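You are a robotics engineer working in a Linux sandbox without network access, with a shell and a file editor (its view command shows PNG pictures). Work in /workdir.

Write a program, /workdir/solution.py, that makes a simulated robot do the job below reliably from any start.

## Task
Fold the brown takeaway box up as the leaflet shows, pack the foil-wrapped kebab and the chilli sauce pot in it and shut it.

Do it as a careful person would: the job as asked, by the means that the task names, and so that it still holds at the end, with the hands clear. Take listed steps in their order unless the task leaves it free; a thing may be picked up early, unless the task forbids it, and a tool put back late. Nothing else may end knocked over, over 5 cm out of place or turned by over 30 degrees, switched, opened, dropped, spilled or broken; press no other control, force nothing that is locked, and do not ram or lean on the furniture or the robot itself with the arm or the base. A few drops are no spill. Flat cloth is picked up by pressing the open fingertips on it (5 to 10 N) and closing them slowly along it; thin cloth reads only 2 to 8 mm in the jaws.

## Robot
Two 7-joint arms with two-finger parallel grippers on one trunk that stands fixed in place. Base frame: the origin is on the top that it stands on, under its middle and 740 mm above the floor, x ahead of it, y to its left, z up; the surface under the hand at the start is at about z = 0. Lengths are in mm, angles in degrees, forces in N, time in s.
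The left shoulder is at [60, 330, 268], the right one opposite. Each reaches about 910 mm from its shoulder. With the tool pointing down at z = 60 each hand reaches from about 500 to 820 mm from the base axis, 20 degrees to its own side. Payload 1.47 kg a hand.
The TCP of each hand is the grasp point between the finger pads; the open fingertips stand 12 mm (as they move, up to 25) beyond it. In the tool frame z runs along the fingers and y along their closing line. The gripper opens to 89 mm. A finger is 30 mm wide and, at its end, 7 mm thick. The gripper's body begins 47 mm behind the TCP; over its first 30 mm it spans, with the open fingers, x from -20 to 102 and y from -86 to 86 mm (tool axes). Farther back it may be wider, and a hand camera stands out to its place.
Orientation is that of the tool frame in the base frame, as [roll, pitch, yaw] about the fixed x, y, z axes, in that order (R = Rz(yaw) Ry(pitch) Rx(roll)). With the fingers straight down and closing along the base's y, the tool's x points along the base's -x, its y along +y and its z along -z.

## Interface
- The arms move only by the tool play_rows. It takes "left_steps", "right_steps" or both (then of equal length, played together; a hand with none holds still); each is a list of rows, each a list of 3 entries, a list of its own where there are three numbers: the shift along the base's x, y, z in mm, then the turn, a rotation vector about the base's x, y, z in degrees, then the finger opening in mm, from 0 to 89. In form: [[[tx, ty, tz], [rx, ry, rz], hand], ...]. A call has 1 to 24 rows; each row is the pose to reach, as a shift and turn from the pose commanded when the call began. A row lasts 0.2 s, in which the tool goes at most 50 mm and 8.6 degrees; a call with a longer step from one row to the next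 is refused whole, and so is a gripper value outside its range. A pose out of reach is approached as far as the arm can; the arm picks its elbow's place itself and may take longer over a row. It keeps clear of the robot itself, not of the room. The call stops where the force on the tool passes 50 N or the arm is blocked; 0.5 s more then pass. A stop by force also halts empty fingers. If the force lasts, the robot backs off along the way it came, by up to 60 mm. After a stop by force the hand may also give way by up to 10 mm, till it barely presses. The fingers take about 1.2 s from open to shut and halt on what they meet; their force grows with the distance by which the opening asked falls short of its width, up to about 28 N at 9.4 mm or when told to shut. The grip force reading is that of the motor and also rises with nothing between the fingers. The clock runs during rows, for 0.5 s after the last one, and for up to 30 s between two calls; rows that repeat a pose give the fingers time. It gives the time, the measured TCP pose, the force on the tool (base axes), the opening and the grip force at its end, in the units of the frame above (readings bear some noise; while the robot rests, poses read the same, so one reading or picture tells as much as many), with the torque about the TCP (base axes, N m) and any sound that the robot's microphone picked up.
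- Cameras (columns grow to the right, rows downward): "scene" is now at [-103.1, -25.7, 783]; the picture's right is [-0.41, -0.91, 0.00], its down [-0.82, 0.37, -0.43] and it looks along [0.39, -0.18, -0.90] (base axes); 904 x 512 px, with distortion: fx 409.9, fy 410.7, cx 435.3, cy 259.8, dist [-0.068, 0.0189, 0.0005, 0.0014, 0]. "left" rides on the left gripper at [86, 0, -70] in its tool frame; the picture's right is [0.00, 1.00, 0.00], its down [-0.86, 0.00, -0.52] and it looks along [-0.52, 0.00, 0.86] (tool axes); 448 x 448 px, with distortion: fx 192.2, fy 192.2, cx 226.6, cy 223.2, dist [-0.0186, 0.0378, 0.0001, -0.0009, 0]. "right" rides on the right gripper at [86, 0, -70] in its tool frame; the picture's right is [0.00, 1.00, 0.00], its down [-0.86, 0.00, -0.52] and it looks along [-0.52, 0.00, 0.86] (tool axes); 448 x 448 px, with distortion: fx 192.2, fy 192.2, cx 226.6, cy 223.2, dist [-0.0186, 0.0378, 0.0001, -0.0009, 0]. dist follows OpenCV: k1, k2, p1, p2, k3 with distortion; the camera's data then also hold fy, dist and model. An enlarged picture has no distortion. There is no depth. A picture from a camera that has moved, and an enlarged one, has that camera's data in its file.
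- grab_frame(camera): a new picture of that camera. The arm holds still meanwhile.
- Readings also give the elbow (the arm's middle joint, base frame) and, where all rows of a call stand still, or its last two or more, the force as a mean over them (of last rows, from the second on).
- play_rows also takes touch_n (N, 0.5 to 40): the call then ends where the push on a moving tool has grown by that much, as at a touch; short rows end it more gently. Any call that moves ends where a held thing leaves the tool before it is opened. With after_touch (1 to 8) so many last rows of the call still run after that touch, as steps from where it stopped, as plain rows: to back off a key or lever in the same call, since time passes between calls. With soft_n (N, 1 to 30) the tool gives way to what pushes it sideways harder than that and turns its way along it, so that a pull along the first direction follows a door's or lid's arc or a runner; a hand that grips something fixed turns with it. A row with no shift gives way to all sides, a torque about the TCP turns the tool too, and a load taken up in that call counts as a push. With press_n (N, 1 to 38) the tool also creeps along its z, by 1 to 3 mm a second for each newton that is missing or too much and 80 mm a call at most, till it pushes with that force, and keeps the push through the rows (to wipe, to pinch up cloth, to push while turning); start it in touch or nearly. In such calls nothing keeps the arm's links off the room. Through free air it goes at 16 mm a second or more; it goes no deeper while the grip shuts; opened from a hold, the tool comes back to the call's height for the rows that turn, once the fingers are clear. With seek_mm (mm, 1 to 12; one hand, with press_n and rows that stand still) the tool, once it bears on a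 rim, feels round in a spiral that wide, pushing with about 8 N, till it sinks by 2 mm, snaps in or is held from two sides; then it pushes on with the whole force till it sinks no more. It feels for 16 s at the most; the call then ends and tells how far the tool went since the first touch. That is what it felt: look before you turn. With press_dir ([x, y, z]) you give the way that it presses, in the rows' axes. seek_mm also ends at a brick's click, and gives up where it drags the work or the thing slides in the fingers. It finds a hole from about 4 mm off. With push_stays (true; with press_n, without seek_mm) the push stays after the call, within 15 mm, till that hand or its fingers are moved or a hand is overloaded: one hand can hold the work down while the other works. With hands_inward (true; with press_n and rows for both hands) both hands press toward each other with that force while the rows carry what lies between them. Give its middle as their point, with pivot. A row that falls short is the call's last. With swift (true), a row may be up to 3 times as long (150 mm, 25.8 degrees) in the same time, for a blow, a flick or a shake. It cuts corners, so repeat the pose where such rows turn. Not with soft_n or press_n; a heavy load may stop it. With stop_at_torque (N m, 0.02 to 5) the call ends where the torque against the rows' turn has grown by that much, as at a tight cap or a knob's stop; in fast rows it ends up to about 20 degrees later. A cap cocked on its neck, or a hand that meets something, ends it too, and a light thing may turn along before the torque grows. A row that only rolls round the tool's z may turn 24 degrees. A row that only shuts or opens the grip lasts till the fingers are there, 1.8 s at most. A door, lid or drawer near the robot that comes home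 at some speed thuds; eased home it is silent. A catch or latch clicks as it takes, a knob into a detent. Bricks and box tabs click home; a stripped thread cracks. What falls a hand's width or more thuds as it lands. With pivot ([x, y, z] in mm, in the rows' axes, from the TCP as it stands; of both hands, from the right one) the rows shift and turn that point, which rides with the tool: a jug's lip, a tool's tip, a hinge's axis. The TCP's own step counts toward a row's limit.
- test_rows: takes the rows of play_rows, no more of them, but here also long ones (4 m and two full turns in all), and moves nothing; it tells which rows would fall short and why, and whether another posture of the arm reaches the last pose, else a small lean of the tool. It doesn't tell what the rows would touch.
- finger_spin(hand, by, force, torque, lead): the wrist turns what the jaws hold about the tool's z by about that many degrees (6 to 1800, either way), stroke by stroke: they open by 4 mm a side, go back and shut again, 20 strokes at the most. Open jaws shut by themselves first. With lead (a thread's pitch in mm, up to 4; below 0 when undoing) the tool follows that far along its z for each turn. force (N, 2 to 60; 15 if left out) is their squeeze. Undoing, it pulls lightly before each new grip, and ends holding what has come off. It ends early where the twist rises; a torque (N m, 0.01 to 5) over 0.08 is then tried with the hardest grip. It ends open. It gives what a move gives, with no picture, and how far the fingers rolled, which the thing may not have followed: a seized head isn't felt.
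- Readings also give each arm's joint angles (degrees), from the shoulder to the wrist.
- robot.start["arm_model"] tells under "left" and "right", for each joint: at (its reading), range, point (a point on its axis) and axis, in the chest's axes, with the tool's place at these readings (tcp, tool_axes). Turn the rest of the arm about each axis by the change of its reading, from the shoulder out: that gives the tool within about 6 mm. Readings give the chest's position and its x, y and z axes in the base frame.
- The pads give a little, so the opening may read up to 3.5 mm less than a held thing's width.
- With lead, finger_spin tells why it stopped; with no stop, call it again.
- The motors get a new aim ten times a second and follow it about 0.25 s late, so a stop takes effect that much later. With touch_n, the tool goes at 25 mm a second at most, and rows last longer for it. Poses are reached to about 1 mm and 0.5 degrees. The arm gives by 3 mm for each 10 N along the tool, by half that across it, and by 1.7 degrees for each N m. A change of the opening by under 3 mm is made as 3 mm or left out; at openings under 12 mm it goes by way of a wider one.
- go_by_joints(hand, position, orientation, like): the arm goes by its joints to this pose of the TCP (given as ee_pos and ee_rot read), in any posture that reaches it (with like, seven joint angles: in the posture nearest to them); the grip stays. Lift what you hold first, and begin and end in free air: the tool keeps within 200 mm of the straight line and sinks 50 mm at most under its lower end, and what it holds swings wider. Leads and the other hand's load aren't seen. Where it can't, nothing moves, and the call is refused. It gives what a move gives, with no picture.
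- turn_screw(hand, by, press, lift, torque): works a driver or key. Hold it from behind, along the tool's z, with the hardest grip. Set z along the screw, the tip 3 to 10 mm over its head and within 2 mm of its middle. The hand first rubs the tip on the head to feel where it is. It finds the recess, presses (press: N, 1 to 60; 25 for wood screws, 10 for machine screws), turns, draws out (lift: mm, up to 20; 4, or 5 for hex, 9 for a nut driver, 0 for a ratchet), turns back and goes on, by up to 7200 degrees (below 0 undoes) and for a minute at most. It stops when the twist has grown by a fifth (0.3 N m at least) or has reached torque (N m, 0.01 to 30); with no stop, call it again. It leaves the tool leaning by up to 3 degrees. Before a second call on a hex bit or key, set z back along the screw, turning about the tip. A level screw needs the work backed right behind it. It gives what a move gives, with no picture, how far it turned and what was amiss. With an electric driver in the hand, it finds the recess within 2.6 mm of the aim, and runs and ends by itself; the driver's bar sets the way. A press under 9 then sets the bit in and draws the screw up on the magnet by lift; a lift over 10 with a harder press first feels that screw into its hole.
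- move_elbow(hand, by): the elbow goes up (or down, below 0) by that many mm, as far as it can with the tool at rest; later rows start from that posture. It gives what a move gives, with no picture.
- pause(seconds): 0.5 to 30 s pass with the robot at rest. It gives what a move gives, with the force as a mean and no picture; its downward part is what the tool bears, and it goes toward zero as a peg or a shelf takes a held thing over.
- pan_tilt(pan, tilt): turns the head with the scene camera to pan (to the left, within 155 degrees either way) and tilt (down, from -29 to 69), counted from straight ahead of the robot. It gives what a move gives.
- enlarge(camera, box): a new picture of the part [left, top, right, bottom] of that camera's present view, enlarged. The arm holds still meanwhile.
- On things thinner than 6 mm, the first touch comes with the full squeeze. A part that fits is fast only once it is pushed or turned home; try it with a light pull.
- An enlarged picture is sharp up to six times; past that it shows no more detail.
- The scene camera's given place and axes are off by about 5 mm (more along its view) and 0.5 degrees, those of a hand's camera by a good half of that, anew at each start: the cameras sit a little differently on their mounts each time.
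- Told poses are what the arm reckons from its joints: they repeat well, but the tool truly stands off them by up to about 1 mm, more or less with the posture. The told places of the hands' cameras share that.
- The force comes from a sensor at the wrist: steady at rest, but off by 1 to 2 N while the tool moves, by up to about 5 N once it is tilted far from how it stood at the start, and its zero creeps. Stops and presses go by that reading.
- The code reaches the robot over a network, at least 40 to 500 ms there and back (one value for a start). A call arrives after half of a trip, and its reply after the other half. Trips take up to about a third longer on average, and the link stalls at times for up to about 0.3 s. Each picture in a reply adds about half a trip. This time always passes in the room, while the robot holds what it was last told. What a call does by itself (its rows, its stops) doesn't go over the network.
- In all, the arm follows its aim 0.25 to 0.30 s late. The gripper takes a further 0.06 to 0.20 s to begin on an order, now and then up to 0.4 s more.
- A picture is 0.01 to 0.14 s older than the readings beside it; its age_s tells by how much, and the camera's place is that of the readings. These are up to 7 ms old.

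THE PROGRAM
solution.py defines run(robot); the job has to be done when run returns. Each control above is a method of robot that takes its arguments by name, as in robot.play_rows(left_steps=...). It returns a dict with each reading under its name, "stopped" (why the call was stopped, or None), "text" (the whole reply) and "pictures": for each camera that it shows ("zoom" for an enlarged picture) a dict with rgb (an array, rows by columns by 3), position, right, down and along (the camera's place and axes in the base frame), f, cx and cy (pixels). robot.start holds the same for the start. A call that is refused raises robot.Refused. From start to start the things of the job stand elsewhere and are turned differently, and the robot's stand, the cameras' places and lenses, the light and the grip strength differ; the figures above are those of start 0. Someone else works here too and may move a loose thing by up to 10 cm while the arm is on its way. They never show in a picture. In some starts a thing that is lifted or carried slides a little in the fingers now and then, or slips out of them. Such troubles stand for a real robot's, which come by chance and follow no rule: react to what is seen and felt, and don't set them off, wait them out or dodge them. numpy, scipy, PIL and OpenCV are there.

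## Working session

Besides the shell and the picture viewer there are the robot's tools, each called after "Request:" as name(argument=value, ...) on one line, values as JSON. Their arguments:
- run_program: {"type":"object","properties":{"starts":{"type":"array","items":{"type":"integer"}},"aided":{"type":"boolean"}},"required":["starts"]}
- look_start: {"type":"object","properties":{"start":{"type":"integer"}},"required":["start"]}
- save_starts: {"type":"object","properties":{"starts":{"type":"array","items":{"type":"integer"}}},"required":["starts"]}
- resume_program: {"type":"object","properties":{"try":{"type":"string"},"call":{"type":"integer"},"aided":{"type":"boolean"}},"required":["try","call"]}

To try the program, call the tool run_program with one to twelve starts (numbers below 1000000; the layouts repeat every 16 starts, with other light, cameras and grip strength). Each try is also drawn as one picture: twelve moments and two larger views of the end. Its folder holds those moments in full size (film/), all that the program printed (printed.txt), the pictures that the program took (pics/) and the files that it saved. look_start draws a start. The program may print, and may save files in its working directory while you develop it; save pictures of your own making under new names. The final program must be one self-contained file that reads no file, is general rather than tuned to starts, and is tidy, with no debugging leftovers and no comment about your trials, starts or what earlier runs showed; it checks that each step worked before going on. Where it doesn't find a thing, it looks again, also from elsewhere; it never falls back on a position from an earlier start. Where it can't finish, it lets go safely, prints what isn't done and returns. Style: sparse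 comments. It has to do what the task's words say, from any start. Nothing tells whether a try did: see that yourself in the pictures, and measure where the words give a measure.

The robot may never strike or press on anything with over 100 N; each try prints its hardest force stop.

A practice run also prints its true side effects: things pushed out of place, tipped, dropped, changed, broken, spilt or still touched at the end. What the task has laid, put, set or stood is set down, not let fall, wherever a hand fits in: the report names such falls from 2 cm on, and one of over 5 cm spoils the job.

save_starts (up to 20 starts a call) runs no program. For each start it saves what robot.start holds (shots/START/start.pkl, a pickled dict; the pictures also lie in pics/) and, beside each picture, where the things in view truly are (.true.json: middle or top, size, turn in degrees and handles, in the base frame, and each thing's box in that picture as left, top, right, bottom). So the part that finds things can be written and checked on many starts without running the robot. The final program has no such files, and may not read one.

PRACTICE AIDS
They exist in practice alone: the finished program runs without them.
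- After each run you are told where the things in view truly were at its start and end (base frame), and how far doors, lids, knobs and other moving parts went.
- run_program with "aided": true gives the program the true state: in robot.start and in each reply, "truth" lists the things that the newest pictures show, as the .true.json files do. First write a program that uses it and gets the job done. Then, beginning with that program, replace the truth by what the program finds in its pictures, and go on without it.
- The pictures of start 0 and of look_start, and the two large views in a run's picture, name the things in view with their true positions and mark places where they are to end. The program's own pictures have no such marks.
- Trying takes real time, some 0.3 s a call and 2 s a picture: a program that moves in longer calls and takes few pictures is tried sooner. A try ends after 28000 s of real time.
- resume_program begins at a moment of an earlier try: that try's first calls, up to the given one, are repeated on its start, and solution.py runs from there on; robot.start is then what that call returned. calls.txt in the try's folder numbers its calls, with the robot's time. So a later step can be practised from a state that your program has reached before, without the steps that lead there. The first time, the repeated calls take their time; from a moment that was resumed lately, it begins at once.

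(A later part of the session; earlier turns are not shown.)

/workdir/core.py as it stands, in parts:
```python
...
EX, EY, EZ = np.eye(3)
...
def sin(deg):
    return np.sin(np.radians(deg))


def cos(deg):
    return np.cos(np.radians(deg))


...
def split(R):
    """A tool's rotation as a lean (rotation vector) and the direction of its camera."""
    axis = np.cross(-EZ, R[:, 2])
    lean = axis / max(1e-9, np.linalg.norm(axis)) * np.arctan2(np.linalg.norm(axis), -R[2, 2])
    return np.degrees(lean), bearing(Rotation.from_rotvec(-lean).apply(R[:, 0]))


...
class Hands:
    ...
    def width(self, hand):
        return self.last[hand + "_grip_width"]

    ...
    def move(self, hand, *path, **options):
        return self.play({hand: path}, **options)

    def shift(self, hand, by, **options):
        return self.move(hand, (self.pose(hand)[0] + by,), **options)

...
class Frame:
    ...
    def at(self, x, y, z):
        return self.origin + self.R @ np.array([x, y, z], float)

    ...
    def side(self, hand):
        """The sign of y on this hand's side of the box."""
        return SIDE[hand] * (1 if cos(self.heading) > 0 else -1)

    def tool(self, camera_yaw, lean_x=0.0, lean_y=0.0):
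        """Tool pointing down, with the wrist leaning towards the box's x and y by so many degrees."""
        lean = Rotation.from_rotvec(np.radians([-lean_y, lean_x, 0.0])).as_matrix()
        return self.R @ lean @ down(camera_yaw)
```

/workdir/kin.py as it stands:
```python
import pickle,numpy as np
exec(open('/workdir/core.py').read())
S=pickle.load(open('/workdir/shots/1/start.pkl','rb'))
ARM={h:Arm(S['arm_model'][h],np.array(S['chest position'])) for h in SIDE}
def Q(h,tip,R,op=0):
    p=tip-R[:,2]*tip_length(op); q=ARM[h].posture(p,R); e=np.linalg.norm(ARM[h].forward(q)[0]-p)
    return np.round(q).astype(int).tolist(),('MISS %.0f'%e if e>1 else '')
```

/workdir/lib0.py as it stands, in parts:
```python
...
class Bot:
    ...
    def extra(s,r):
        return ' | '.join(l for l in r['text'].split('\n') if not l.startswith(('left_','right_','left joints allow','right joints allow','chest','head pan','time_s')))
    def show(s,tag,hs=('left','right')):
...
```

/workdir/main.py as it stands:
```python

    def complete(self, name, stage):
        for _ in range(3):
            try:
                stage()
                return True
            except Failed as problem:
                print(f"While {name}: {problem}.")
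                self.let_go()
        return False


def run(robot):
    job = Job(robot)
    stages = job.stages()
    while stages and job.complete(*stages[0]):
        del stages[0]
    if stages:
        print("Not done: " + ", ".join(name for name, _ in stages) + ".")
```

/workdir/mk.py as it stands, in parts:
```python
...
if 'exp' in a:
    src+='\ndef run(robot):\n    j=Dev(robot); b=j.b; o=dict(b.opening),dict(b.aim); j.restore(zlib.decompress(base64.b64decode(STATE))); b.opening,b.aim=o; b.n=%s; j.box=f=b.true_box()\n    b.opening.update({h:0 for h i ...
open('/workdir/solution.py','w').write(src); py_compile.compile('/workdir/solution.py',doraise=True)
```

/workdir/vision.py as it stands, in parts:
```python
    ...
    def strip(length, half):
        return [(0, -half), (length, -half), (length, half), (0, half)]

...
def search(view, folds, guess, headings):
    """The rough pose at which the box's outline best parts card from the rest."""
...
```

```bash
cd /workdir && sed -i "s/'chest','head pan','time_s'))/'chest','head pan','time_s','stops so far'))/" dev.py && cat ev.sh cl.py && for r in 056_start7 056_start14 056_start0; do echo "#### $r"; grep -v "stops so far: 1, the hardest at 50 N$" runs/$r/log.txt | grep -E '^(==|!!|   \[)' | cut -c1-210 | grep -v "held thing left" | head -50; done
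```

```text
#!/bin/bash
# ev.sh RUN: events only
grep -v '^[0-9]' /workdir/runs/$1/log.txt | cut -c1-${2:-150}
#!/usr/bin/env python3
# cl.py RUN PATTERN [hand] [max]: compact per-call log of calls whose name matches, or FROM-TO
import sys,re
run,pat=sys.argv[1:3]; hand=sys.argv[3] if len(sys.argv)>3 else 'lr'; n=int(sys.argv[4]) if len(sys.argv)>4 else 40
m=re.fullmatch(r'(\d+)-(\d+)',pat); prev=None
for l in open(f'/workdir/runs/{run}/log.txt'):
    if not l[0].isdigit(): continue
    p=[x.strip() for x in l.split('|')]; w=p[0].split()
    if (int(m[1])<=int(w[0])<=int(m[2])) if m else re.search(pat,w[1]):
        if w[1].startswith(('look','zoom')): continue
        hs=[re.sub(r' m\[[^]]*\]','',x) if 'm' not in hand else x for x in p[2:4] if x[0] in hand]
        if 'q' not in hand: hs=[re.sub(r' q\[[^]]*\]','',x) for x in hs]
        ang=set(p[1].replace('?','').split()); d=sorted(ang-prev) if prev is not None else []; prev=ang
        print(w[0],w[1].split('<')[0],*(w[4:7] if 'b' in hand else []),*d,*[h.replace(', ',',') for h in hs],p[4].replace(', ',',') if 'k' in hand and len(p)>4 else '')
        n-=1
        if not n: break
#### 056_start7
== 0 #22 t40 elbow 0  
== 1 #52 t99 elbow 2 front=69 
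== 2 #61 t123 elbow 18 front=70 [0.1 1.6 0. ]
== 3 #76 t166 elbow 70 front=90 Lfrontear=-11 Rfrontear=-11 
== 4 #88 t209 elbow 120 back=92 front=90 Lbackear=-13? Lfrontear=-11? lid=3 Rbackear=-13 Rfrontear=-11 
== 5 #116 t292 elbow 3 back=84 front=90 Lbackear=-13 Lfrontear=-11 lid=3 Rbackear=90 Rfrontear=90 
== 6 #143 t375 elbow 39 back=84 front=90 Lbackear=91 Lfrontear=91 lid=3 Rbackear=90 Rfrontear=90 
== 7 #179 t437 elbow 25 back=88 front=90 Lbackear=91 Lfrontear=91 Linner=44 Louter=43? Lwalltop=55? lid=3 Rbackear=90 Rfrontear=90 
!! 8 #184 the fingers missed the front wall @ pinch back=88 front=90 Lbackear=95 Lfrontear=95 Linner=56 Louter=33 Lwalltop=68 lid=3? Rbackear=90 Rfrontear=90
!! 8 #206 the fingers missed the front wall @ pinch back=88 front=92 Lbackear=93 Lfrontear=92 Linner=56 Louter=37 Lwalltop=66 Rbackear=90 Rfrontear=90
!! 8 #221 the fingers missed the front wall @ pinch back=88 front=92 Lbackear=92 Lfrontear=91 Linner=55 Louter=36 Lwalltop=67 Rbackear=90 Rfrontear=90
#### 056_start14
== 0 #13 t20 elbow 0  
!! 1 #62 the fingers missed the front wall @ pinch front=5
   [64] right hand out of reach, approached as far as the arm can: row 18 (row 18: the arm would meet the other arm; short by 11.0 mm and 0.0 degrees)
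   [79] stops so far: 1, the hardest at 50 N | stopped in row 5 (right hand): the force on the tool passed its limit at 50 N (the readings are from after the stop)
!! 1 #79 the arm stopped in row 5 (right hand): the force on the tool passed its limit at 50 N (the readings are from after the stop); the commanded pose is now the measured one @ play front=5
== 1 #110 t256 elbow 189 front=69 
== 2 #118 t277 elbow 25 front=69 [-0.5  1.   0. ]
== 3 #133 t322 elbow 67 front=89 Lfrontear=-9 Rfrontear=-9 
== 4 #145 t366 elbow 126 back=91 front=89 Lbackear=-12? Lfrontear=-9? Rbackear=-12 Rfrontear=-9 
== 5 #173 t452 elbow 3 back=83 front=90 Lbackear=-12 Lfrontear=-9 Rbackear=91 Rfrontear=90 
== 6 #200 t540 elbow 38 back=83 front=90 Lbackear=91 Lfrontear=90 Rbackear=91 Rfrontear=90 
!! 7 #230 the side wall sprang back @ confirm back=88 front=90 Lbackear=91 Lfrontear=90 Linner=48 Louter=51? Lwalltop=55? Rbackear=91 Rfrontear=89
== 7 #280 t706 elbow 26 back=89 front=90 Lbackear=91 Lfrontear=90 Linner=48 Louter=42? Lwalltop=55? Rbackear=91 Rfrontear=89 
!! 8 #285 the fingers missed the front wall @ pinch back=89 front=90 Lbackear=92 Lfrontear=91 Linner=58 Louter=37 Lwalltop=64 Rbackear=91 Rfrontear=89
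!! 8 #307 the fingers missed the front wall @ pinch back=88 front=90 Lbackear=92 Lfrontear=91 Linner=59 Louter=38 Lwalltop=63 Rbackear=91 Rfrontear=89
!! 8 #322 the fingers missed the front wall @ pinch back=88 front=92 Lbackear=92 Lfrontear=90 Linner=59 Louter=38 Lwalltop=63 Rbackear=91 Rfrontear=89
#### 056_start0
== 0 #13 t18 elbow 0  
   [31] stops so far: 1, the hardest at 50 N | stopped in row 4 (left hand): the force on the tool passed its limit at 50 N (the readings are from after the stop)
!! 1 #31 the arm stopped in row 4 (left hand): the force on the tool passed its limit at 50 N (the readings are from after the stop); the commanded pose is now the measured one @ play 
== 1 #76 t153 elbow 66 front=69 
== 2 #83 t171 elbow 0 front=69 [ 0.2 -1.6  0. ]
== 3 #98 t215 elbow 21 front=89 Lfrontear=-8 Rfrontear=-8 
== 4 #110 t258 elbow 1 back=91 front=89 Lbackear=-12 Lfrontear=-8 Rbackear=-12? Rfrontear=-8? 
== 5 #138 t342 elbow 35 back=84 front=90 Lbackear=90 Lfrontear=91 Rbackear=-12 Rfrontear=-8 
== 6 #165 t428 elbow 3 back=84 front=90 Lbackear=90 Lfrontear=91 Rbackear=92 Rfrontear=91 
== 7 #187 t478 elbow 0 back=88 front=90 Lbackear=90 Lfrontear=91 Rbackear=90? Rfrontear=90 Rinner=91 Router=90? Rwalltop=88 
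== 8 #221 t551 elbow 42 back=91 front=90 Lbackear=90? Lfrontear=90 Linner=91 Louter=90? Lwalltop=89 Rbackear=90 Rfrontear=90 Rinner=91 Router=90 Rwalltop=88 
== 9 #250 t605 elbow 0 back=91? front=89? Lbackear=90 Lfrontear=90? Linner=91? Louter=90? Lwalltop=89 Rbackear=90 Rfrontear=90 Rinner=91 Router=90 Rwalltop=88 
!! 10 #265 a pose was out of reach @ play back=91? front=89 Lbackear=90 Lfrontear=90 Linner=91 Louter=90 Lwalltop=89 Rbackear=90? Rfrontear=90 Rinner=91? Router=90? Rwalltop=88?
   [277] right hand would fall short: row 1 (row 1: the arm would meet the other arm; short by 16.0 mm and 0.0 degrees; another posture of the arm reaches the last pose)
== 10 #306 t706 elbow 0 back=91? front=89? Lbackear=90 Lfrontear=90? Linner=91? Louter=90? Lwalltop=89 Rbackear=90 Rfrontear=90 Rinner=91 Router=90 Rwalltop=88 
== 11 #321 t745 elbow 0 back=90 front=90 Lbackear=90? Lfrontear=90? Linner=91? Llidwing=93 Louter=90? Lwalltop=89 Rbackear=90 Rfrontear=90 Rinner=91 Router=90 Rwalltop=88 
== 12 #337 t791 elbow 0 back=90 front=90 Lbackear=90 Lfrontear=90 Linner=91 Llidwing=93 Louter=90 Lwalltop=89 Rbackear=90? Rfrontear=90? Rinner=91? Rlidwing=94 Router=90? Rwalltop=88 
== 13 #361 t843 elbow 0 back=90 front=90 Lbackear=90? Lfrontear=90? Linner=91 Llidwing=93? Louter=90? Lwalltop=89 lid=-12 Rbackear=91 Rfrontear=90 Rinner=91 Rlidwing=94 Router=90 Rwalltop=88 tuckflap=51 
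== 14 #380 t896 elbow 8 back=91? front=89? Lbackear=90 Lfrontear=90? Linner=90 Llidwing=93 Louter=90 Lwalltop=89 lid=91? Rbackear=90 Rfrontear=90 Rinner=91 Rlidwing=94 Router=90 Rwalltop=88 tuckflap=89? 
```

```bash
cd /workdir && grep -E '^(==|!!|   \[| #)' runs/056_start13/log.txt | head -30 | cut -c1-200; cat ld.py
```

```text
 #13 spot kebab [-1.5  4. ] 1
 #13 spot chilli [-1.2 -3.2] 
== 0 #13 t18 elbow 0  
 #17 loc lr 0.8 -0.8 0.3 > 0.8 -0.9 0.3 [0.84]
 #17 spot chilli [-0.9 -2.7] 
 #17 spot kebab [-4.  4.] 1
 #24 spot kebab [-1.5  1.5] 1
 #40 loc lr 0.8 -0.9 0.3 > 0.8 -0.7 0.3 [0.83]
 #40 spot chilli [-1.2 -3.2] 
 #40 spot kebab missing
 #44 spot kebab missing
 #48 spot kebab [-50.  776.5] -30
 #55 spot kebab missing
 #59 spot kebab missing
 #63 spot kebab missing
 #67 spot kebab [-50.  776.5] -30
 #73 spot kebab missing
 #77 spot kebab missing
 #81 spot kebab missing
 #85 spot kebab [-50.  776.5] -30
 #91 spot kebab missing
 #95 spot kebab missing
 #99 spot kebab missing
 #103 spot kebab [-50.  776.5] -30
 #109 spot kebab missing
 #113 spot kebab missing
 #117 spot kebab missing
 #121 spot kebab [-50.  776.5] -30
 #127 spot kebab missing
 #131 spot kebab missing
import pickle,sys,glob
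exec(open('/workdir/kin.py').read())
for n in ('vision','steps','job'): exec(open(f'/workdir/{n}.py').read())
def shots(run): return pickle.load(open(f'/workdir/runs/{run}/shots.pkl','rb'))
def V(d):
    sh=dict(d['shot']); sh['rgb']=cv2.imdecode(sh['rgb'],1)
    return View(d['camera'],sh,d['mount'].copy(),d['links'],d['cast'])
def save(name,ims,cols=3,h=448):
    ims=[np.clip(i,0,255).astype(np.uint8) for i in ims]; ims=[np.dstack([i]*3) if i.ndim==2 else i for i in ims]
    ims=[cv2.resize(i,(int(i.shape[1]*h/i.shape[0]),h),interpolation=cv2.INTER_AREA) for i in ims]
    rows=[np.hstack(ims[i:i+cols]) for i in range(0,len(ims),cols)]; w=max(r.shape[1] for r in rows)
    cv2.imwrite('/workdir/tmp/'+name+'.png',np.vstack([np.pad(r,((0,0),(0,w-r.shape[1]),(0,0))) for r in rows])[...,::-1])
def fixfolds(fo):
    fo=dict(fo)
    for t in(-1,1):
        if ('ears',t) in fo: fo['front ear',t]=fo['back ear',t]=fo.pop(('ears',t))
    return fo
def groups(run):
    G=[]
    for d in shots(run):
        d['folds']=fixfolds(d['folds'])
        if d['camera']=='scene' and 'dist' not in d['shot']: G.append([d])
        elif G and d['camera']!='scene' and d['n']==G[-1][-1]['n']+1: G[-1].append(d)
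    return G
```

```bash
cd /workdir && ./cl.py 056_start7 144-179 lb 40; echo; ./cl.py 056_start0 166-187 rb; echo; ./cl.py 056_start0 'roll|press_s|right_b' lb 40 | tail -18;  ./ev.sh 056_start7 | sed -n '/== 6/,/== 7/p'
```

```text
144 swing 344.3 -28.6 -195.1 l [-110,-199,230] f[-0.2,-0.1,0.3] w0.0 
145 right_back 344.1 -28.6 -195.0 l [-119,-132,150] f[-0.1,0.2,-0.2] w0.0 
146 right_back 344.1 -28.6 -195.0 back=92 lid=4 l [-66,-133,150] f[-0.3,0.1,0.0] w0.0 
147 right_back 344.1 -28.6 -195.0 l [-95,-209,170] f[-0.2,0.3,0.0] w0.0 
148 swing 344.1 -28.6 -195.0 l [-25,-242,127] f[-0.3,-0.1,0.1] w0.0 
149 roll_side 344.2 -28.6 -195.0 l [-26,-242,-23] f[-0.2,-0.1,0.4] w0.0 
150 roll_side 343.8 -28.6 -195.0 Linner=10 Louter=21 Lwalltop=11 back=90 l [38,-207,37] f[-0.3,-0.6,0.1] w0.0 
151 roll_side 344.1 -28.6 -195.0 Linner=6 Louter=89 Lwalltop=6 l [38,-102,99] f[-0.6,-0.4,0.1] w0.0 
152 roll_side 344.1 -29.1 -195.0 Linner=14 Louter=90 Lwalltop=38 lid=3 l [37,-91,80] f[-0.4,-1.2,0.7] w50.4 
153 roll_side 344.0 -29.6 -195.0 Lfrontear=90 Linner=59 Lwalltop=103 l [37,-92,27] f[1.4,-1.9,7.5] w18.0 
154 roll_side 344.6 -28.6 -195.2 Lbackear=90 Linner=76 Louter=89 Lwalltop=91 l [37,-95,25] f[0.0,1.4,4.0] w14.8 
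155 roll_side 344.8 -29.0 -195.4 Linner=79 Louter=90 Lwalltop=88 l [37,-94,25] f[10.4,-5.9,36.2] w14.8 
156 roll_side 344.2 -28.6 -195.0 Linner=71 Louter=89 l [37,-98,14] f[0.3,0.9,0.1] w40.0 
157 roll_side 344.1 -28.6 -195.0 Lbackear=89 Lfrontear=89 Linner=46 Louter=40 Lwalltop=58 l [44,-98,81] f[0.0,0.2,-0.3] w0.0 
158 press_side 344.1 -28.6 -195.0 Linner=50 Lwalltop=62 l [9,-97,72] f[0.3,0.4,0.0] w0.0 
159 touch 344.1 -28.6 -195.0 Linner=54 Louter=39 Lwalltop=67 l [9,-97,64] f[0.2,0.3,0.4] w0.0 
160 press 344.3 -28.9 -195.3 Lbackear=90 Lfrontear=90 Linner=56 Lwalltop=66 l [9,-96,64] f[2.4,-0.4,9.6] w0.0 
161 leave 344.1 -28.6 -195.0 Linner=45 Louter=42 Lwalltop=56 l [9,-97,82] f[-0.1,0.1,0.0] w0.0 
162 press_side 344.1 -28.6 -195.0 Linner=50 Louter=41 Lwalltop=63 l [35,-97,72] f[-0.2,0.4,0.2] w0.0 
163 touch 344.1 -28.6 -195.0 Linner=54 Louter=40 Lwalltop=67 l [36,-97,65] f[-0.3,0.3,0.4] w0.0 
164 press 344.3 -29.2 -195.2 Lbackear=91 Lfrontear=91 Linner=59 Lwalltop=62 l [36,-97,64] f[3.4,-0.0,8.5] w0.0 
165 leave 344.1 -28.6 -195.0 Lfrontear=90 Linner=45 Louter=43 Lwalltop=56 l [35,-97,83] f[0.1,0.3,0.2] w0.0 
166 press_side 344.1 -28.6 -195.0 Linner=50 Louter=42 Lwalltop=63 l [-11,-98,71] f[-0.1,0.2,-0.1] w0.0 
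167 touch 344.0 -28.6 -195.0 Linner=54 Louter=41 Lwalltop=67 back=88 l [-11,-97,64] f[0.0,0.2,0.5] w0.0 
168 press 344.6 -29.0 -195.3 Lbackear=93 Lfrontear=92 Linner=57 Lwalltop=63 l [-10,-97,64] f[2.8,-0.1,9.5] w0.0 
169 leave 344.1 -28.6 -195.0 Lbackear=91 Lfrontear=91 Linner=45 Louter=43 Lwalltop=56 l [-10,-97,82] f[-0.0,0.1,-0.1] w0.0 
170 lock_side 344.1 -28.6 -195.0 Linner=44 Lwalltop=55 l [19,-199,150] f[-0.5,-0.0,-0.3] w0.0 
171 swing 344.1 -28.6 -195.0 l [81,-364,300] f[-0.2,0.3,-0.2] w0.0 

166 swing 344.8 -80.9 -165.1 r [-110,198,230] f[0.8,-0.6,0.0] w0.0 
167 right_back 344.6 -80.9 -164.8 r [-120,132,150] f[0.6,-0.5,-0.1] w0.0 
168 right_back 344.3 -81.4 -164.9 Rlidwing=3 back=92 lid=3 r [-66,132,150] f[0.3,-0.7,-0.1] w0.0 
169 right_back 344.6 -80.9 -164.8 back=91 r [-95,210,170] f[0.9,-0.6,-0.3] w0.0 
170 swing 344.6 -80.9 -164.8 r [-24,242,128] f[1.1,-0.7,-0.8] w0.0 
171 roll_side 344.6 -80.8 -164.8 r [-25,243,-23] f[0.7,-1.2,-0.7] w0.0 
172 roll_side 344.6 -79.6 -164.8 Rinner=10 Router=20 Rwalltop=11 back=89 r [37,208,37] f[1.4,0.5,-1.0] w0.0 
173 roll_side 344.4 -80.4 -164.8 Rinner=6 Router=88 Rwalltop=6 r [37,103,98] f[1.3,-0.1,-1.0] w0.0 
174 roll_side 344.1 -80.1 -164.9 Rinner=14 Router=90 Rwalltop=38 r [36,91,80] f[0.9,0.7,-0.2] w49.6 
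175 roll_side 344.2 -80.4 -165.0 Rbackear=91 Rfrontear=90 Rinner=59 Rwalltop=103 r [37,93,26] f[0.3,-1.0,0.1] w19.2 
176 roll_side 344.4 -80.0 -164.7 Rbackear=90 Rinner=105 Rwalltop=75 back=88 r [37,99,24] f[-0.8,-1.1,1.4] w6.5 
177 roll_side 344.4 -80.0 -164.7 Rinner=93 Rwalltop=88 r [35,98,19] f[1.3,-1.0,10.8] w6.5 
178 roll_side 344.4 -80.4 -164.8 Rinner=91 r [36,98,13] f[0.2,0.1,-0.3] w40.0 
179 roll_side 344.1 -80.4 -165.0 r [44,99,80] f[0.1,0.3,0.0] w0.0 
180 press_side 344.1 -80.4 -165.0 r [9,99,71] f[0.2,-0.1,0.3] w0.0 
181 touch 344.1 -80.4 -165.0 r [9,98,62] f[0.6,0.2,0.7] w0.0 
182 press 344.6 -80.3 -164.8 r [9,98,62] f[2.7,-0.2,8.6] w0.0 
183 leave 344.1 -80.4 -165.0 r [9,98,81] f[0.4,0.1,0.2] w0.0 
184 lock_side 344.3 -80.4 -164.9 r [19,199,150] f[0.4,-0.0,0.4] w0.0 
185 swing 344.3 -80.4 -164.9 r [53,260,300] f[0.4,0.2,0.2] w0.0 

200 swing 343.7 -80.6 -194.9 l [-109,-200,230] f[0.7,0.9,0.8] w0.0 
201 right_back 343.7 -80.6 -194.9 l [-118,-133,150] f[0.6,0.9,0.4] w0.0 
202 right_back 343.4 -80.3 -194.8 Llidwing=4 back=91 lid=4 l [-65,-132,151] f[0.3,0.8,0.7] w0.0 
203 right_back 343.5 -80.6 -194.8 l [-94,-210,170] f[1.0,0.6,0.5] w0.0 
204 swing 343.5 -80.6 -194.8 l [-24,-243,127] f[0.8,1.3,1.3] w0.0 
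205 roll_side 343.4 -80.6 -194.8 l [-25,-243,-24] f[1.2,1.4,0.9] w0.0 
206 roll_side 343.4 -80.3 -194.7 Linner=10 Louter=21 Lwalltop=11 l [38,-207,38] f[0.6,0.7,0.9] w0.0 
207 roll_side 343.6 -80.5 -194.7 Linner=6 Louter=88 Lwalltop=6 l [38,-103,99] f[0.9,0.8,1.3] w0.0 
208 roll_side 343.1 -80.8 -194.9 Linner=13 Louter=90 Lwalltop=38 l [38,-91,80] f[0.8,0.1,2.0] w50.4 
209 roll_side 343.4 -80.5 -194.7 Linner=59 Lwalltop=103 l [39,-93,26] f[0.8,0.0,4.3] w18.4 
210 roll_side 344.3 -79.9 -195.3 Lfrontear=90 Linner=81 Louter=89 Lwalltop=88 l [39,-95,24] f[0.1,2.1,3.6] w13.9 
211 roll_side 344.3 -80.7 -195.2 Linner=85 Louter=90 Lwalltop=84 l [39,-95,25] f[8.1,-3.1,27.5] w13.7 
212 roll_side 343.6 -80.5 -194.7 Linner=96 Lwalltop=83 l [38,-98,13] f[0.1,0.1,0.3] w40.0 
213 roll_side 343.6 -80.5 -194.7 l [45,-98,80] f[0.0,0.2,0.2] w0.0 
214 press_side 343.6 -80.5 -194.7 l [10,-98,72] f[0.1,0.0,0.2] w0.0 
215 touch 343.8 -80.6 -194.9 Linner=91 Lwalltop=89 l [10,-98,62] f[0.4,0.0,1.1] w0.0 
216 press 343.8 -80.9 -195.0 l [10,-97,62] f[4.1,-0.9,10.8] w0.0 
217 leave 343.8 -80.6 -194.9 l [11,-98,79] f[0.3,0.5,0.0] w0.0 
== 6 #143 t375 elbow 39 back=84 front=90 Lbackear=91 Lfrontear=91 lid=3 Rbackear=90 Rfrontear=90 
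 #179 loc l -0.3 0.7 -0.0 > -0.1 -38.0 -0.2 [0.54, 0.8, 0.56, 0.78, 0.57]
  likeness [-5221.0]
== 7 #179 t437 elbow 25 back=88 front=90 Lbackear=91 Lfrontear=91 Linner=44 Louter=43? Lwalltop=55? lid=3 Rbackear=90 Rfrontear=90 
```

```bash
cd /workdir && for r in 051_start2 051_start3 056_start14 ; do echo "# $r"; grep roll_side runs/$r/log.txt | awk '{print $1}' | tr '\n' ' '; echo; done; ls runs | tail -12
```

```text
# 051_start2
154 155 156 157 158 159 160 161 162 163 188 189 190 191 192 193 194 195 196 197 198 
# 051_start3
155 156 157 158 159 160 161 162 163 164 189 190 191 192 193 194 195 196 197 198 
# 056_start14
205 206 207 208 209 210 211 212 213 214 249 250 251 252 253 254 255 256 257 258 
053_start0
054_start0
054_start12
054_start13
054_start14
054_start7
054_start9
055_start13
056_start0
056_start13
056_start14
056_start7
```

```bash
cd /workdir && python3 - <<'E'
import re,glob
for r in ['051_start2','051_start3','056_start14','056_start7','056_start0']:
    L=[l for l in open(f'runs/{r}/log.txt') if l[0].isdigit() and l.split()[1].startswith('roll_side')]
    for i in range(0,len(L),9):
        for k in (4,5,6):
            p=[x.strip() for x in L[i+k].split('|')]
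            h=[x for x in p[2:4] if 'w2.' not in x and 'w1.' not in x]
            o=[x for x in p[2:4] if x not in h]
            s='L' if h[0][0]=='l' else 'R'
            print(r[4:],p[0].split()[0],' '.join(a for a in p[1].split() if a[0]==s or a.startswith(('back','front'))).replace(s,''),re.sub(r' q.*','',h[0]).replace(', ',','), re.sub(r' w.*','',o[0]).replace(', ',',') if k==4 else '')
E
```

```text
start2 159 back=90 front=90 backear=90 frontear=90 inner=60 outer=90 walltop=103 l [39,-93,26] f[1.3,0.5,4.1] w17.8 m[0.07,0.09,0.07] r [64,69,36] f[-0.2,-0.1,0.3]
start2 160 back=90 front=90 backear=90 frontear=90 inner=108 outer=90 walltop=72 l [39,-99,24] f[-0.3,0.7,0.6] w6.3 m[0.03,0.04,0.0] 
start2 161 back=90 front=90 backear=90 frontear=90 inner=93 outer=90 walltop=88 l [38,-99,20] f[3.7,-2.3,15.9] w6.3 m[0.19,0.03,-0.01] 
start2 193 back=90? front=90 backear=90 frontear=90 inner=59 outer=90 walltop=103 r [38,93,26] f[-0.8,0.9,0.6] w18.5 m[0.04,0.04,-0.04] l [64,-70,36] f[-0.1,-0.3,-0.4]
start2 194 back=90? front=90 backear=90 frontear=90 inner=59 outer=90 walltop=103 r [38,93,24] f[0.1,-0.8,2.8] w18.5 m[0.07,0.09,0.0] 
start2 195 back=90? front=90 backear=90 frontear=90 inner=97 outer=89 walltop=77 r [38,97,24] f[-0.2,-1.6,1.5] w10.8 m[0.2,0.17,-0.14] Traceback (most recent call last):
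  File "<stdin>", line 6, in <module>
IndexError: list index out of range
```

```bash
cd /workdir && cat > rl.py <<'E'
#!/usr/bin/env python3
# rl.py RUN...: the pinch calls of roll_side
import re,sys
for r in sys.argv[1:]:
    for l in open(f'/workdir/runs/{r}/log.txt'):
        if not(l[0].isdigit() and l.split()[1].startswith('roll_side')): continue
        p=[x.strip() for x in l.split('|')]
        h=[x for x in p[2:4] if 4<float(re.search(r' w([-\d.]+)',x)[1])<30]
        if not h: continue
        s='L' if int(h[0].split(',')[1])<0 else 'R'
        print(r[4:],p[0].split()[0],' '.join(a for a in p[1].split() if a[0]==s and 'ear' not in a or a.startswith(('back','front'))).replace(s,''),re.sub(r' q.*','',h[0]).replace(', ',','))
E
chmod +x rl.py; ./rl.py 051_start2 051_start3 056_start14 | tail -22
```

```text
start2 159 back=90 front=90 inner=60 outer=90 walltop=103 l [39,-93,26] f[1.3,0.5,4.1] w17.8 m[0.07,0.09,0.07]
start2 160 back=90 front=90 inner=108 outer=90 walltop=72 l [39,-99,24] f[-0.3,0.7,0.6] w6.3 m[0.03,0.04,0.0]
start2 161 back=90 front=90 inner=93 outer=90 walltop=88 l [38,-99,20] f[3.7,-2.3,15.9] w6.3 m[0.19,0.03,-0.01]
start2 193 back=90? front=90 inner=59 outer=90 walltop=103 r [38,93,26] f[-0.8,0.9,0.6] w18.5 m[0.04,0.04,-0.04]
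start2 194 back=90? front=90 inner=59 outer=90 walltop=103 r [38,93,24] f[0.1,-0.8,2.8] w18.5 m[0.07,0.09,0.0]
start2 195 back=90? front=90 inner=97 outer=89 walltop=77 r [38,97,24] f[-0.2,-1.6,1.5] w10.8 m[0.2,0.17,-0.14]
start2 196 back=90? front=90 inner=92 outer=90 walltop=88 r [37,98,20] f[2.9,4.0,16.2] w6.3 m[-0.11,0.0,0.05]
start3 160 back=84 front=90 inner=74 outer=89 walltop=89 l [39,-93,25] f[0.7,-0.0,1.3] w18.7 m[-0.01,-0.06,0.0]
start3 161 back=84 front=90 inner=107 outer=90 walltop=74 l [38,-98,23] f[0.8,-1.2,-0.2] w6.5 m[0.01,-0.09,0.0]
start3 162 back=84 front=90 inner=97 outer=90 walltop=83 l [37,-98,20] f[3.5,-2.8,13.5] w6.5 m[0.15,-0.09,-0.01]
start3 194 back=90? front=90 inner=58 lidwing=3 outer=90 walltop=103 r [38,93,25] f[0.0,-0.7,0.7] w19.1 m[0.09,-0.02,-0.02]
start3 195 back=90? front=90 inner=106 lidwing=3 outer=90 walltop=74 r [38,99,23] f[0.1,-0.7,-0.1] w6.5 m[0.05,0.05,-0.01]
start3 196 back=90? front=90 inner=92 lidwing=3 outer=90 walltop=89 r [37,99,19] f[3.7,1.9,13.2] w6.5 m[-0.01,-0.03,0.03]
start14 210 back=88 front=90 inner=58 outer=90 walltop=104 l [38,-93,27] f[0.9,-1.2,4.5] w18.3 m[0.09,-0.08,0.07]
start14 211 back=88 front=90 inner=80 outer=89 walltop=88 l [38,-95,25] f[1.3,1.6,3.5] w14.5 m[-0.29,0.05,0.15]
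start14 212 back=88 front=90 inner=84 outer=90 walltop=85 l [37,-95,25] f[10.7,-4.1,34.3] w13.9 m[0.18,0.3,0.16]
start14 256 back=89 front=90 inner=68 outer=43 walltop=52 l [34,-92,23] f[6.0,0.5,22.4] w29.9 m[0.02,-0.01,-0.06]
```

```bash
cd /workdir && cat > tmp/x.py <<'E'
hand='left'; t=f.side(hand)
def inner_finger(x, y, z, lean, opening):
    return f.at(x, t * (y + opening / 2 * cos(lean)), z - opening / 2 * sin(lean)), f.tool(180, 8, t * lean), opening
def over(angle, radius=42):
    lean = np.interp(angle, (90, 150), (25, 0))
    gap = 1 + max(0, 8.5 * cos(angle + lean))
    y, z = 99 - radius * sin(angle) + gap * cos(angle), 62 + radius * cos(angle) + gap * sin(angle)
    return inner_finger(38, y, z, lean, (102.5 - y) / cos(lean) if angle >= 90 else 50)
b.move(hand, *map(over, (0, 10, 20, 35, 50, 65, 80, *range(90, 131, 10))), over(140,46), over(147,52), over(152,56), step=8)
P('low')
for g in (24,21,18,15,12,9,6,3):
    b.move(hand,(f.at(38,t*(102.5-max(g,b.width(hand)-3)/2),13),None,g),(None,),(None,)); P(g,b.last['left_finger_force'])
    if b.width(hand)<7: break
b.shift(hand,-EZ*6,step=2); P('push')
b.move(hand, (None, None, 40), (None,), (None,)); P('open')
b.move(hand, (f.at(45, t * 98.5, 80),), (f.at(45, t * 98.5, 80), f.tool(t * 90), 0)); P('up')
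E
sed -i "s/def P(\*a): print(\*a,b.ang(),/def P(*a): print(*a,' '.join(x for x in b.ang().split() if 'ear' not in x),/" mk.py; ./mk.py run=056_start7 begin=7 exp=tmp/x.py at=151 watch=l
```

```text
  File "/workdir/./mk.py", line 15
    src+='\ndef run(robot):\n    j=Dev(robot); b=j.b; o=dict(b.opening),dict(b.aim); j.restore(zlib.decompress(base64.b64decode(STATE))); b.opening,b.aim=o; b.n=%s; j.box=f=b.true_box()\n    b.opening.update({h:0 for h in SIDE if b.width(h)<7})\n    def P(*a): print(*a,' '.join(x for x in b.ang().split() if 'ear' not in x),*["%%s %%s f%%s w%%.1f"%%(h[0],np.round(f.local(b.tip(h)),1).tolist(),np.round(b.force(h)@f.R,1).tolist(),b.width(h)) for h in WATCH])\n    try:\n'%a.get('at',0)+''.join('        '+l for l in R(a['exp']).splitlines(True))+"\n    except Exception: print(traceback.format_exc()[-600:])\n    open('log.txt','w').write('\\n'.join(b.log))\n    if SHOTS: pickle.dump(SHOTS,open('shots.pkl','wb'))\nWATCH=%r\n"%[h for h in ('left','right') if h[0] in a.get('watch','lr')]
                                                                                                                                                                                                                                                                                                                      ^^^
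SyntaxError: invalid syntax
```

Request:
resume_program(try="056_start7", call=151, aided=true)

```text
start 7: the program ran to its end; ended at 437 s after 35 calls; force stops 0; side effects: tk box front is still touched; tk box left inner is still touched; picture: runs/057_start7/film.png
truly, at the start (base frame, mm): brown takeaway box middle [222.0, 207.0, 1.0], turned 99.0 degrees; foil-wrapped kebab middle [171.0, -240.0, 15.0], turned -18.0 degrees; brown takeaway box inside top [218.0, 206.0, 2.0], turned 99.0 degrees; chilli sauce pot middle [156.0, 563.0, 14.0], turned -7.0 degrees; pickle pot middle [85.0, 490.0, 14.0], turned 90.0 degrees; brown takeaway box left front ear middle [332.0, 96.0, 1.0], turned to -0.0 degrees (shut 90.0, open 0.0); brown takeaway box left wall top middle [247.0, 46.0, 1.0], turned to 0.0 degrees (shut 90.0, open 0.0); brown takeaway box left inner wall middle [252.0, 14.0, 1.0], turned to 0.0 degrees (shut 90.0, open 0.0); brown takeaway box front wall middle [314.0, 221.0, 1.0], turned to 0.0 degrees (shut 90.0, open 0.0); brown takeaway box left outer wall middle [242.0, 78.0, 1.0], turned to 0.0 degrees (shut 90.0, open 0.0); garlic sauce pot middle [285.0, 490.0, 14.0], turned 90.0 degrees; brown takeaway box right inner wall middle [192.0, 400.0, 1.0], turned to 0.0 degrees (shut 90.0, open 0.0); brown takeaway box right wall top middle [197.0, 368.0, 1.0], turned to 0.0 degrees (shut 90.0, open 0.0); brown takeaway box left back ear middle [150.0, 68.0, 1.0], turned to 0.0 degrees (shut 90.0, open 0.0); brown takeaway box right back ear middle [111.0, 318.0, 1.0], turned to 0.0 degrees (shut 90.0, open 0.0); brown takeaway box right outer wall middle [202.0, 336.0, 1.0], turned to 0.0 degrees (shut 90.0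, open 0.0)
truly, at the end (base frame, mm): brown takeaway box middle [288.0, -324.0, 204.0], turned 0.0 degrees; foil-wrapped kebab middle [171.0, -240.0, 15.0], turned -18.0 degrees; brown takeaway box inside top [288.0, -322.0, 201.0], turned 0.0 degrees; brown takeaway box right front ear middle [386.0, -316.0, 294.0], turned to 89.6 degrees (shut 90.0, open 0.0); brown takeaway box front wall middle [288.0, -344.0, 294.0], turned to 18.1 degrees (shut 90.0, open 0.0); brown takeaway box right outer wall middle [419.0, -324.0, 205.0], turned to 0.3 degrees (shut 90.0, open 0.0); brown takeaway box right wall top middle [451.0, -324.0, 205.0], turned to -0.1 degrees (shut 90.0, open 0.0); brown takeaway box right inner wall middle [483.0, -324.0, 205.0], turned to 0.1 degrees (shut 90.0, open 0.0); brown takeaway box right back ear middle [387.0, -272.0, 169.0], turned to 89.4 degrees (shut 90.0, open 0.0); brown takeaway box left front ear middle [189.0, -316.0, 293.0], turned to 90.3 degrees (shut 90.0, open 0.0); brown takeaway box back wall middle [288.0, -275.0, 140.0], turned to 64.3 degrees (shut 90.0, open 0.0); brown takeaway box left outer wall middle [168.0, -302.0, 211.0], turned to 51.3 degrees (shut 90.0, open 0.0); brown takeaway box left back ear middle [190.0, -273.0, 168.0], turned to 90.7 degrees (shut 90.0, open 0.0); brown takeaway box left wall top middle [148.0, -278.0, 219.0], turned to 1.3 degrees (shut 90.0, open 0.0); brown takeaway box right lid wing middle [403.0, -180.0, 130.0], turned to 0.1 degrees (shut 90.0, open 0.0); brown takeaway box lid middle [288.0, -183.0, 130.0], turned to 1.9 degrees (shut 90.0, open 0.0)
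truly, parts that move: brown takeaway box left front ear turns from 90 (shut) to 0 (open) degrees: -0 at the start, -23.9 to 152.3 on the way, 90.3 at the end; brown takeaway box left wall top turns from 90 (shut) to 0 (open) degrees: 0 at the start, 0 to 10.7 on the way, 1.3 at the end; brown takeaway box left inner wall turns from 90 (shut) to 0 (open) degrees: 0 at the start, 0 to 10 on the way, 5.5 at the end; brown takeaway box front wall turns from 90 (shut) to 0 (open) degrees: 0 at the start, 0 to 150.6 on the way, 18.1 at the end; brown takeaway box left outer wall turns from 90 (shut) to 0 (open) degrees: 0 at the start, 0 to 88.7 on the way, 51.3 at the end; brown takeaway box right inner wall turns from 90 (shut) to 0 (open) degrees: 0 at the start, 0 to 0.5 on the way, 0.1 at the end; brown takeaway box right wall top turns from 90 (shut) to 0 (open) degrees: 0 at the start, -0.2 to 0.3 on the way, -0.1 at the end; brown takeaway box left back ear turns from 90 (shut) to 0 (open) degrees: 0 at the start, -27.6 to 153 on the way, 90.7 at the end
!! 0 #13 the flat box was not found, or it was moved meanwhile @ survey back=65 front=24 Lbackear=91 Lfrontear=90 Linner=6? Louter=51 Rbackear=90 Rfrontear=90
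!! 0 #24 the flat box was not found, or it was moved meanwhile @ survey back=64 front=21 Lbackear=91 Lfrontear=90 Linner=6? Louter=51 Rbackear=89 Rfrontear=90
!! 0 #35 the flat box was not found, or it was moved meanwhile @ survey back=64 front=18 Lbackear=91 Lfrontear=90 Linner=6? Louter=51 Rbackear=89 Rfrontear=90
GAVE UP
```

```bash
cd /workdir && sed -i "s/print(\*a,' '.join(x for x in b.ang().split() if 'ear' not in x),/print(*a,*[x for x in b.ang().split() if \"ear\" not in x],/" mk.py; ./mk.py run=056_start7 begin=7 exp=tmp/x.py at=151 watch=l
```

```text
resume at call 143
```

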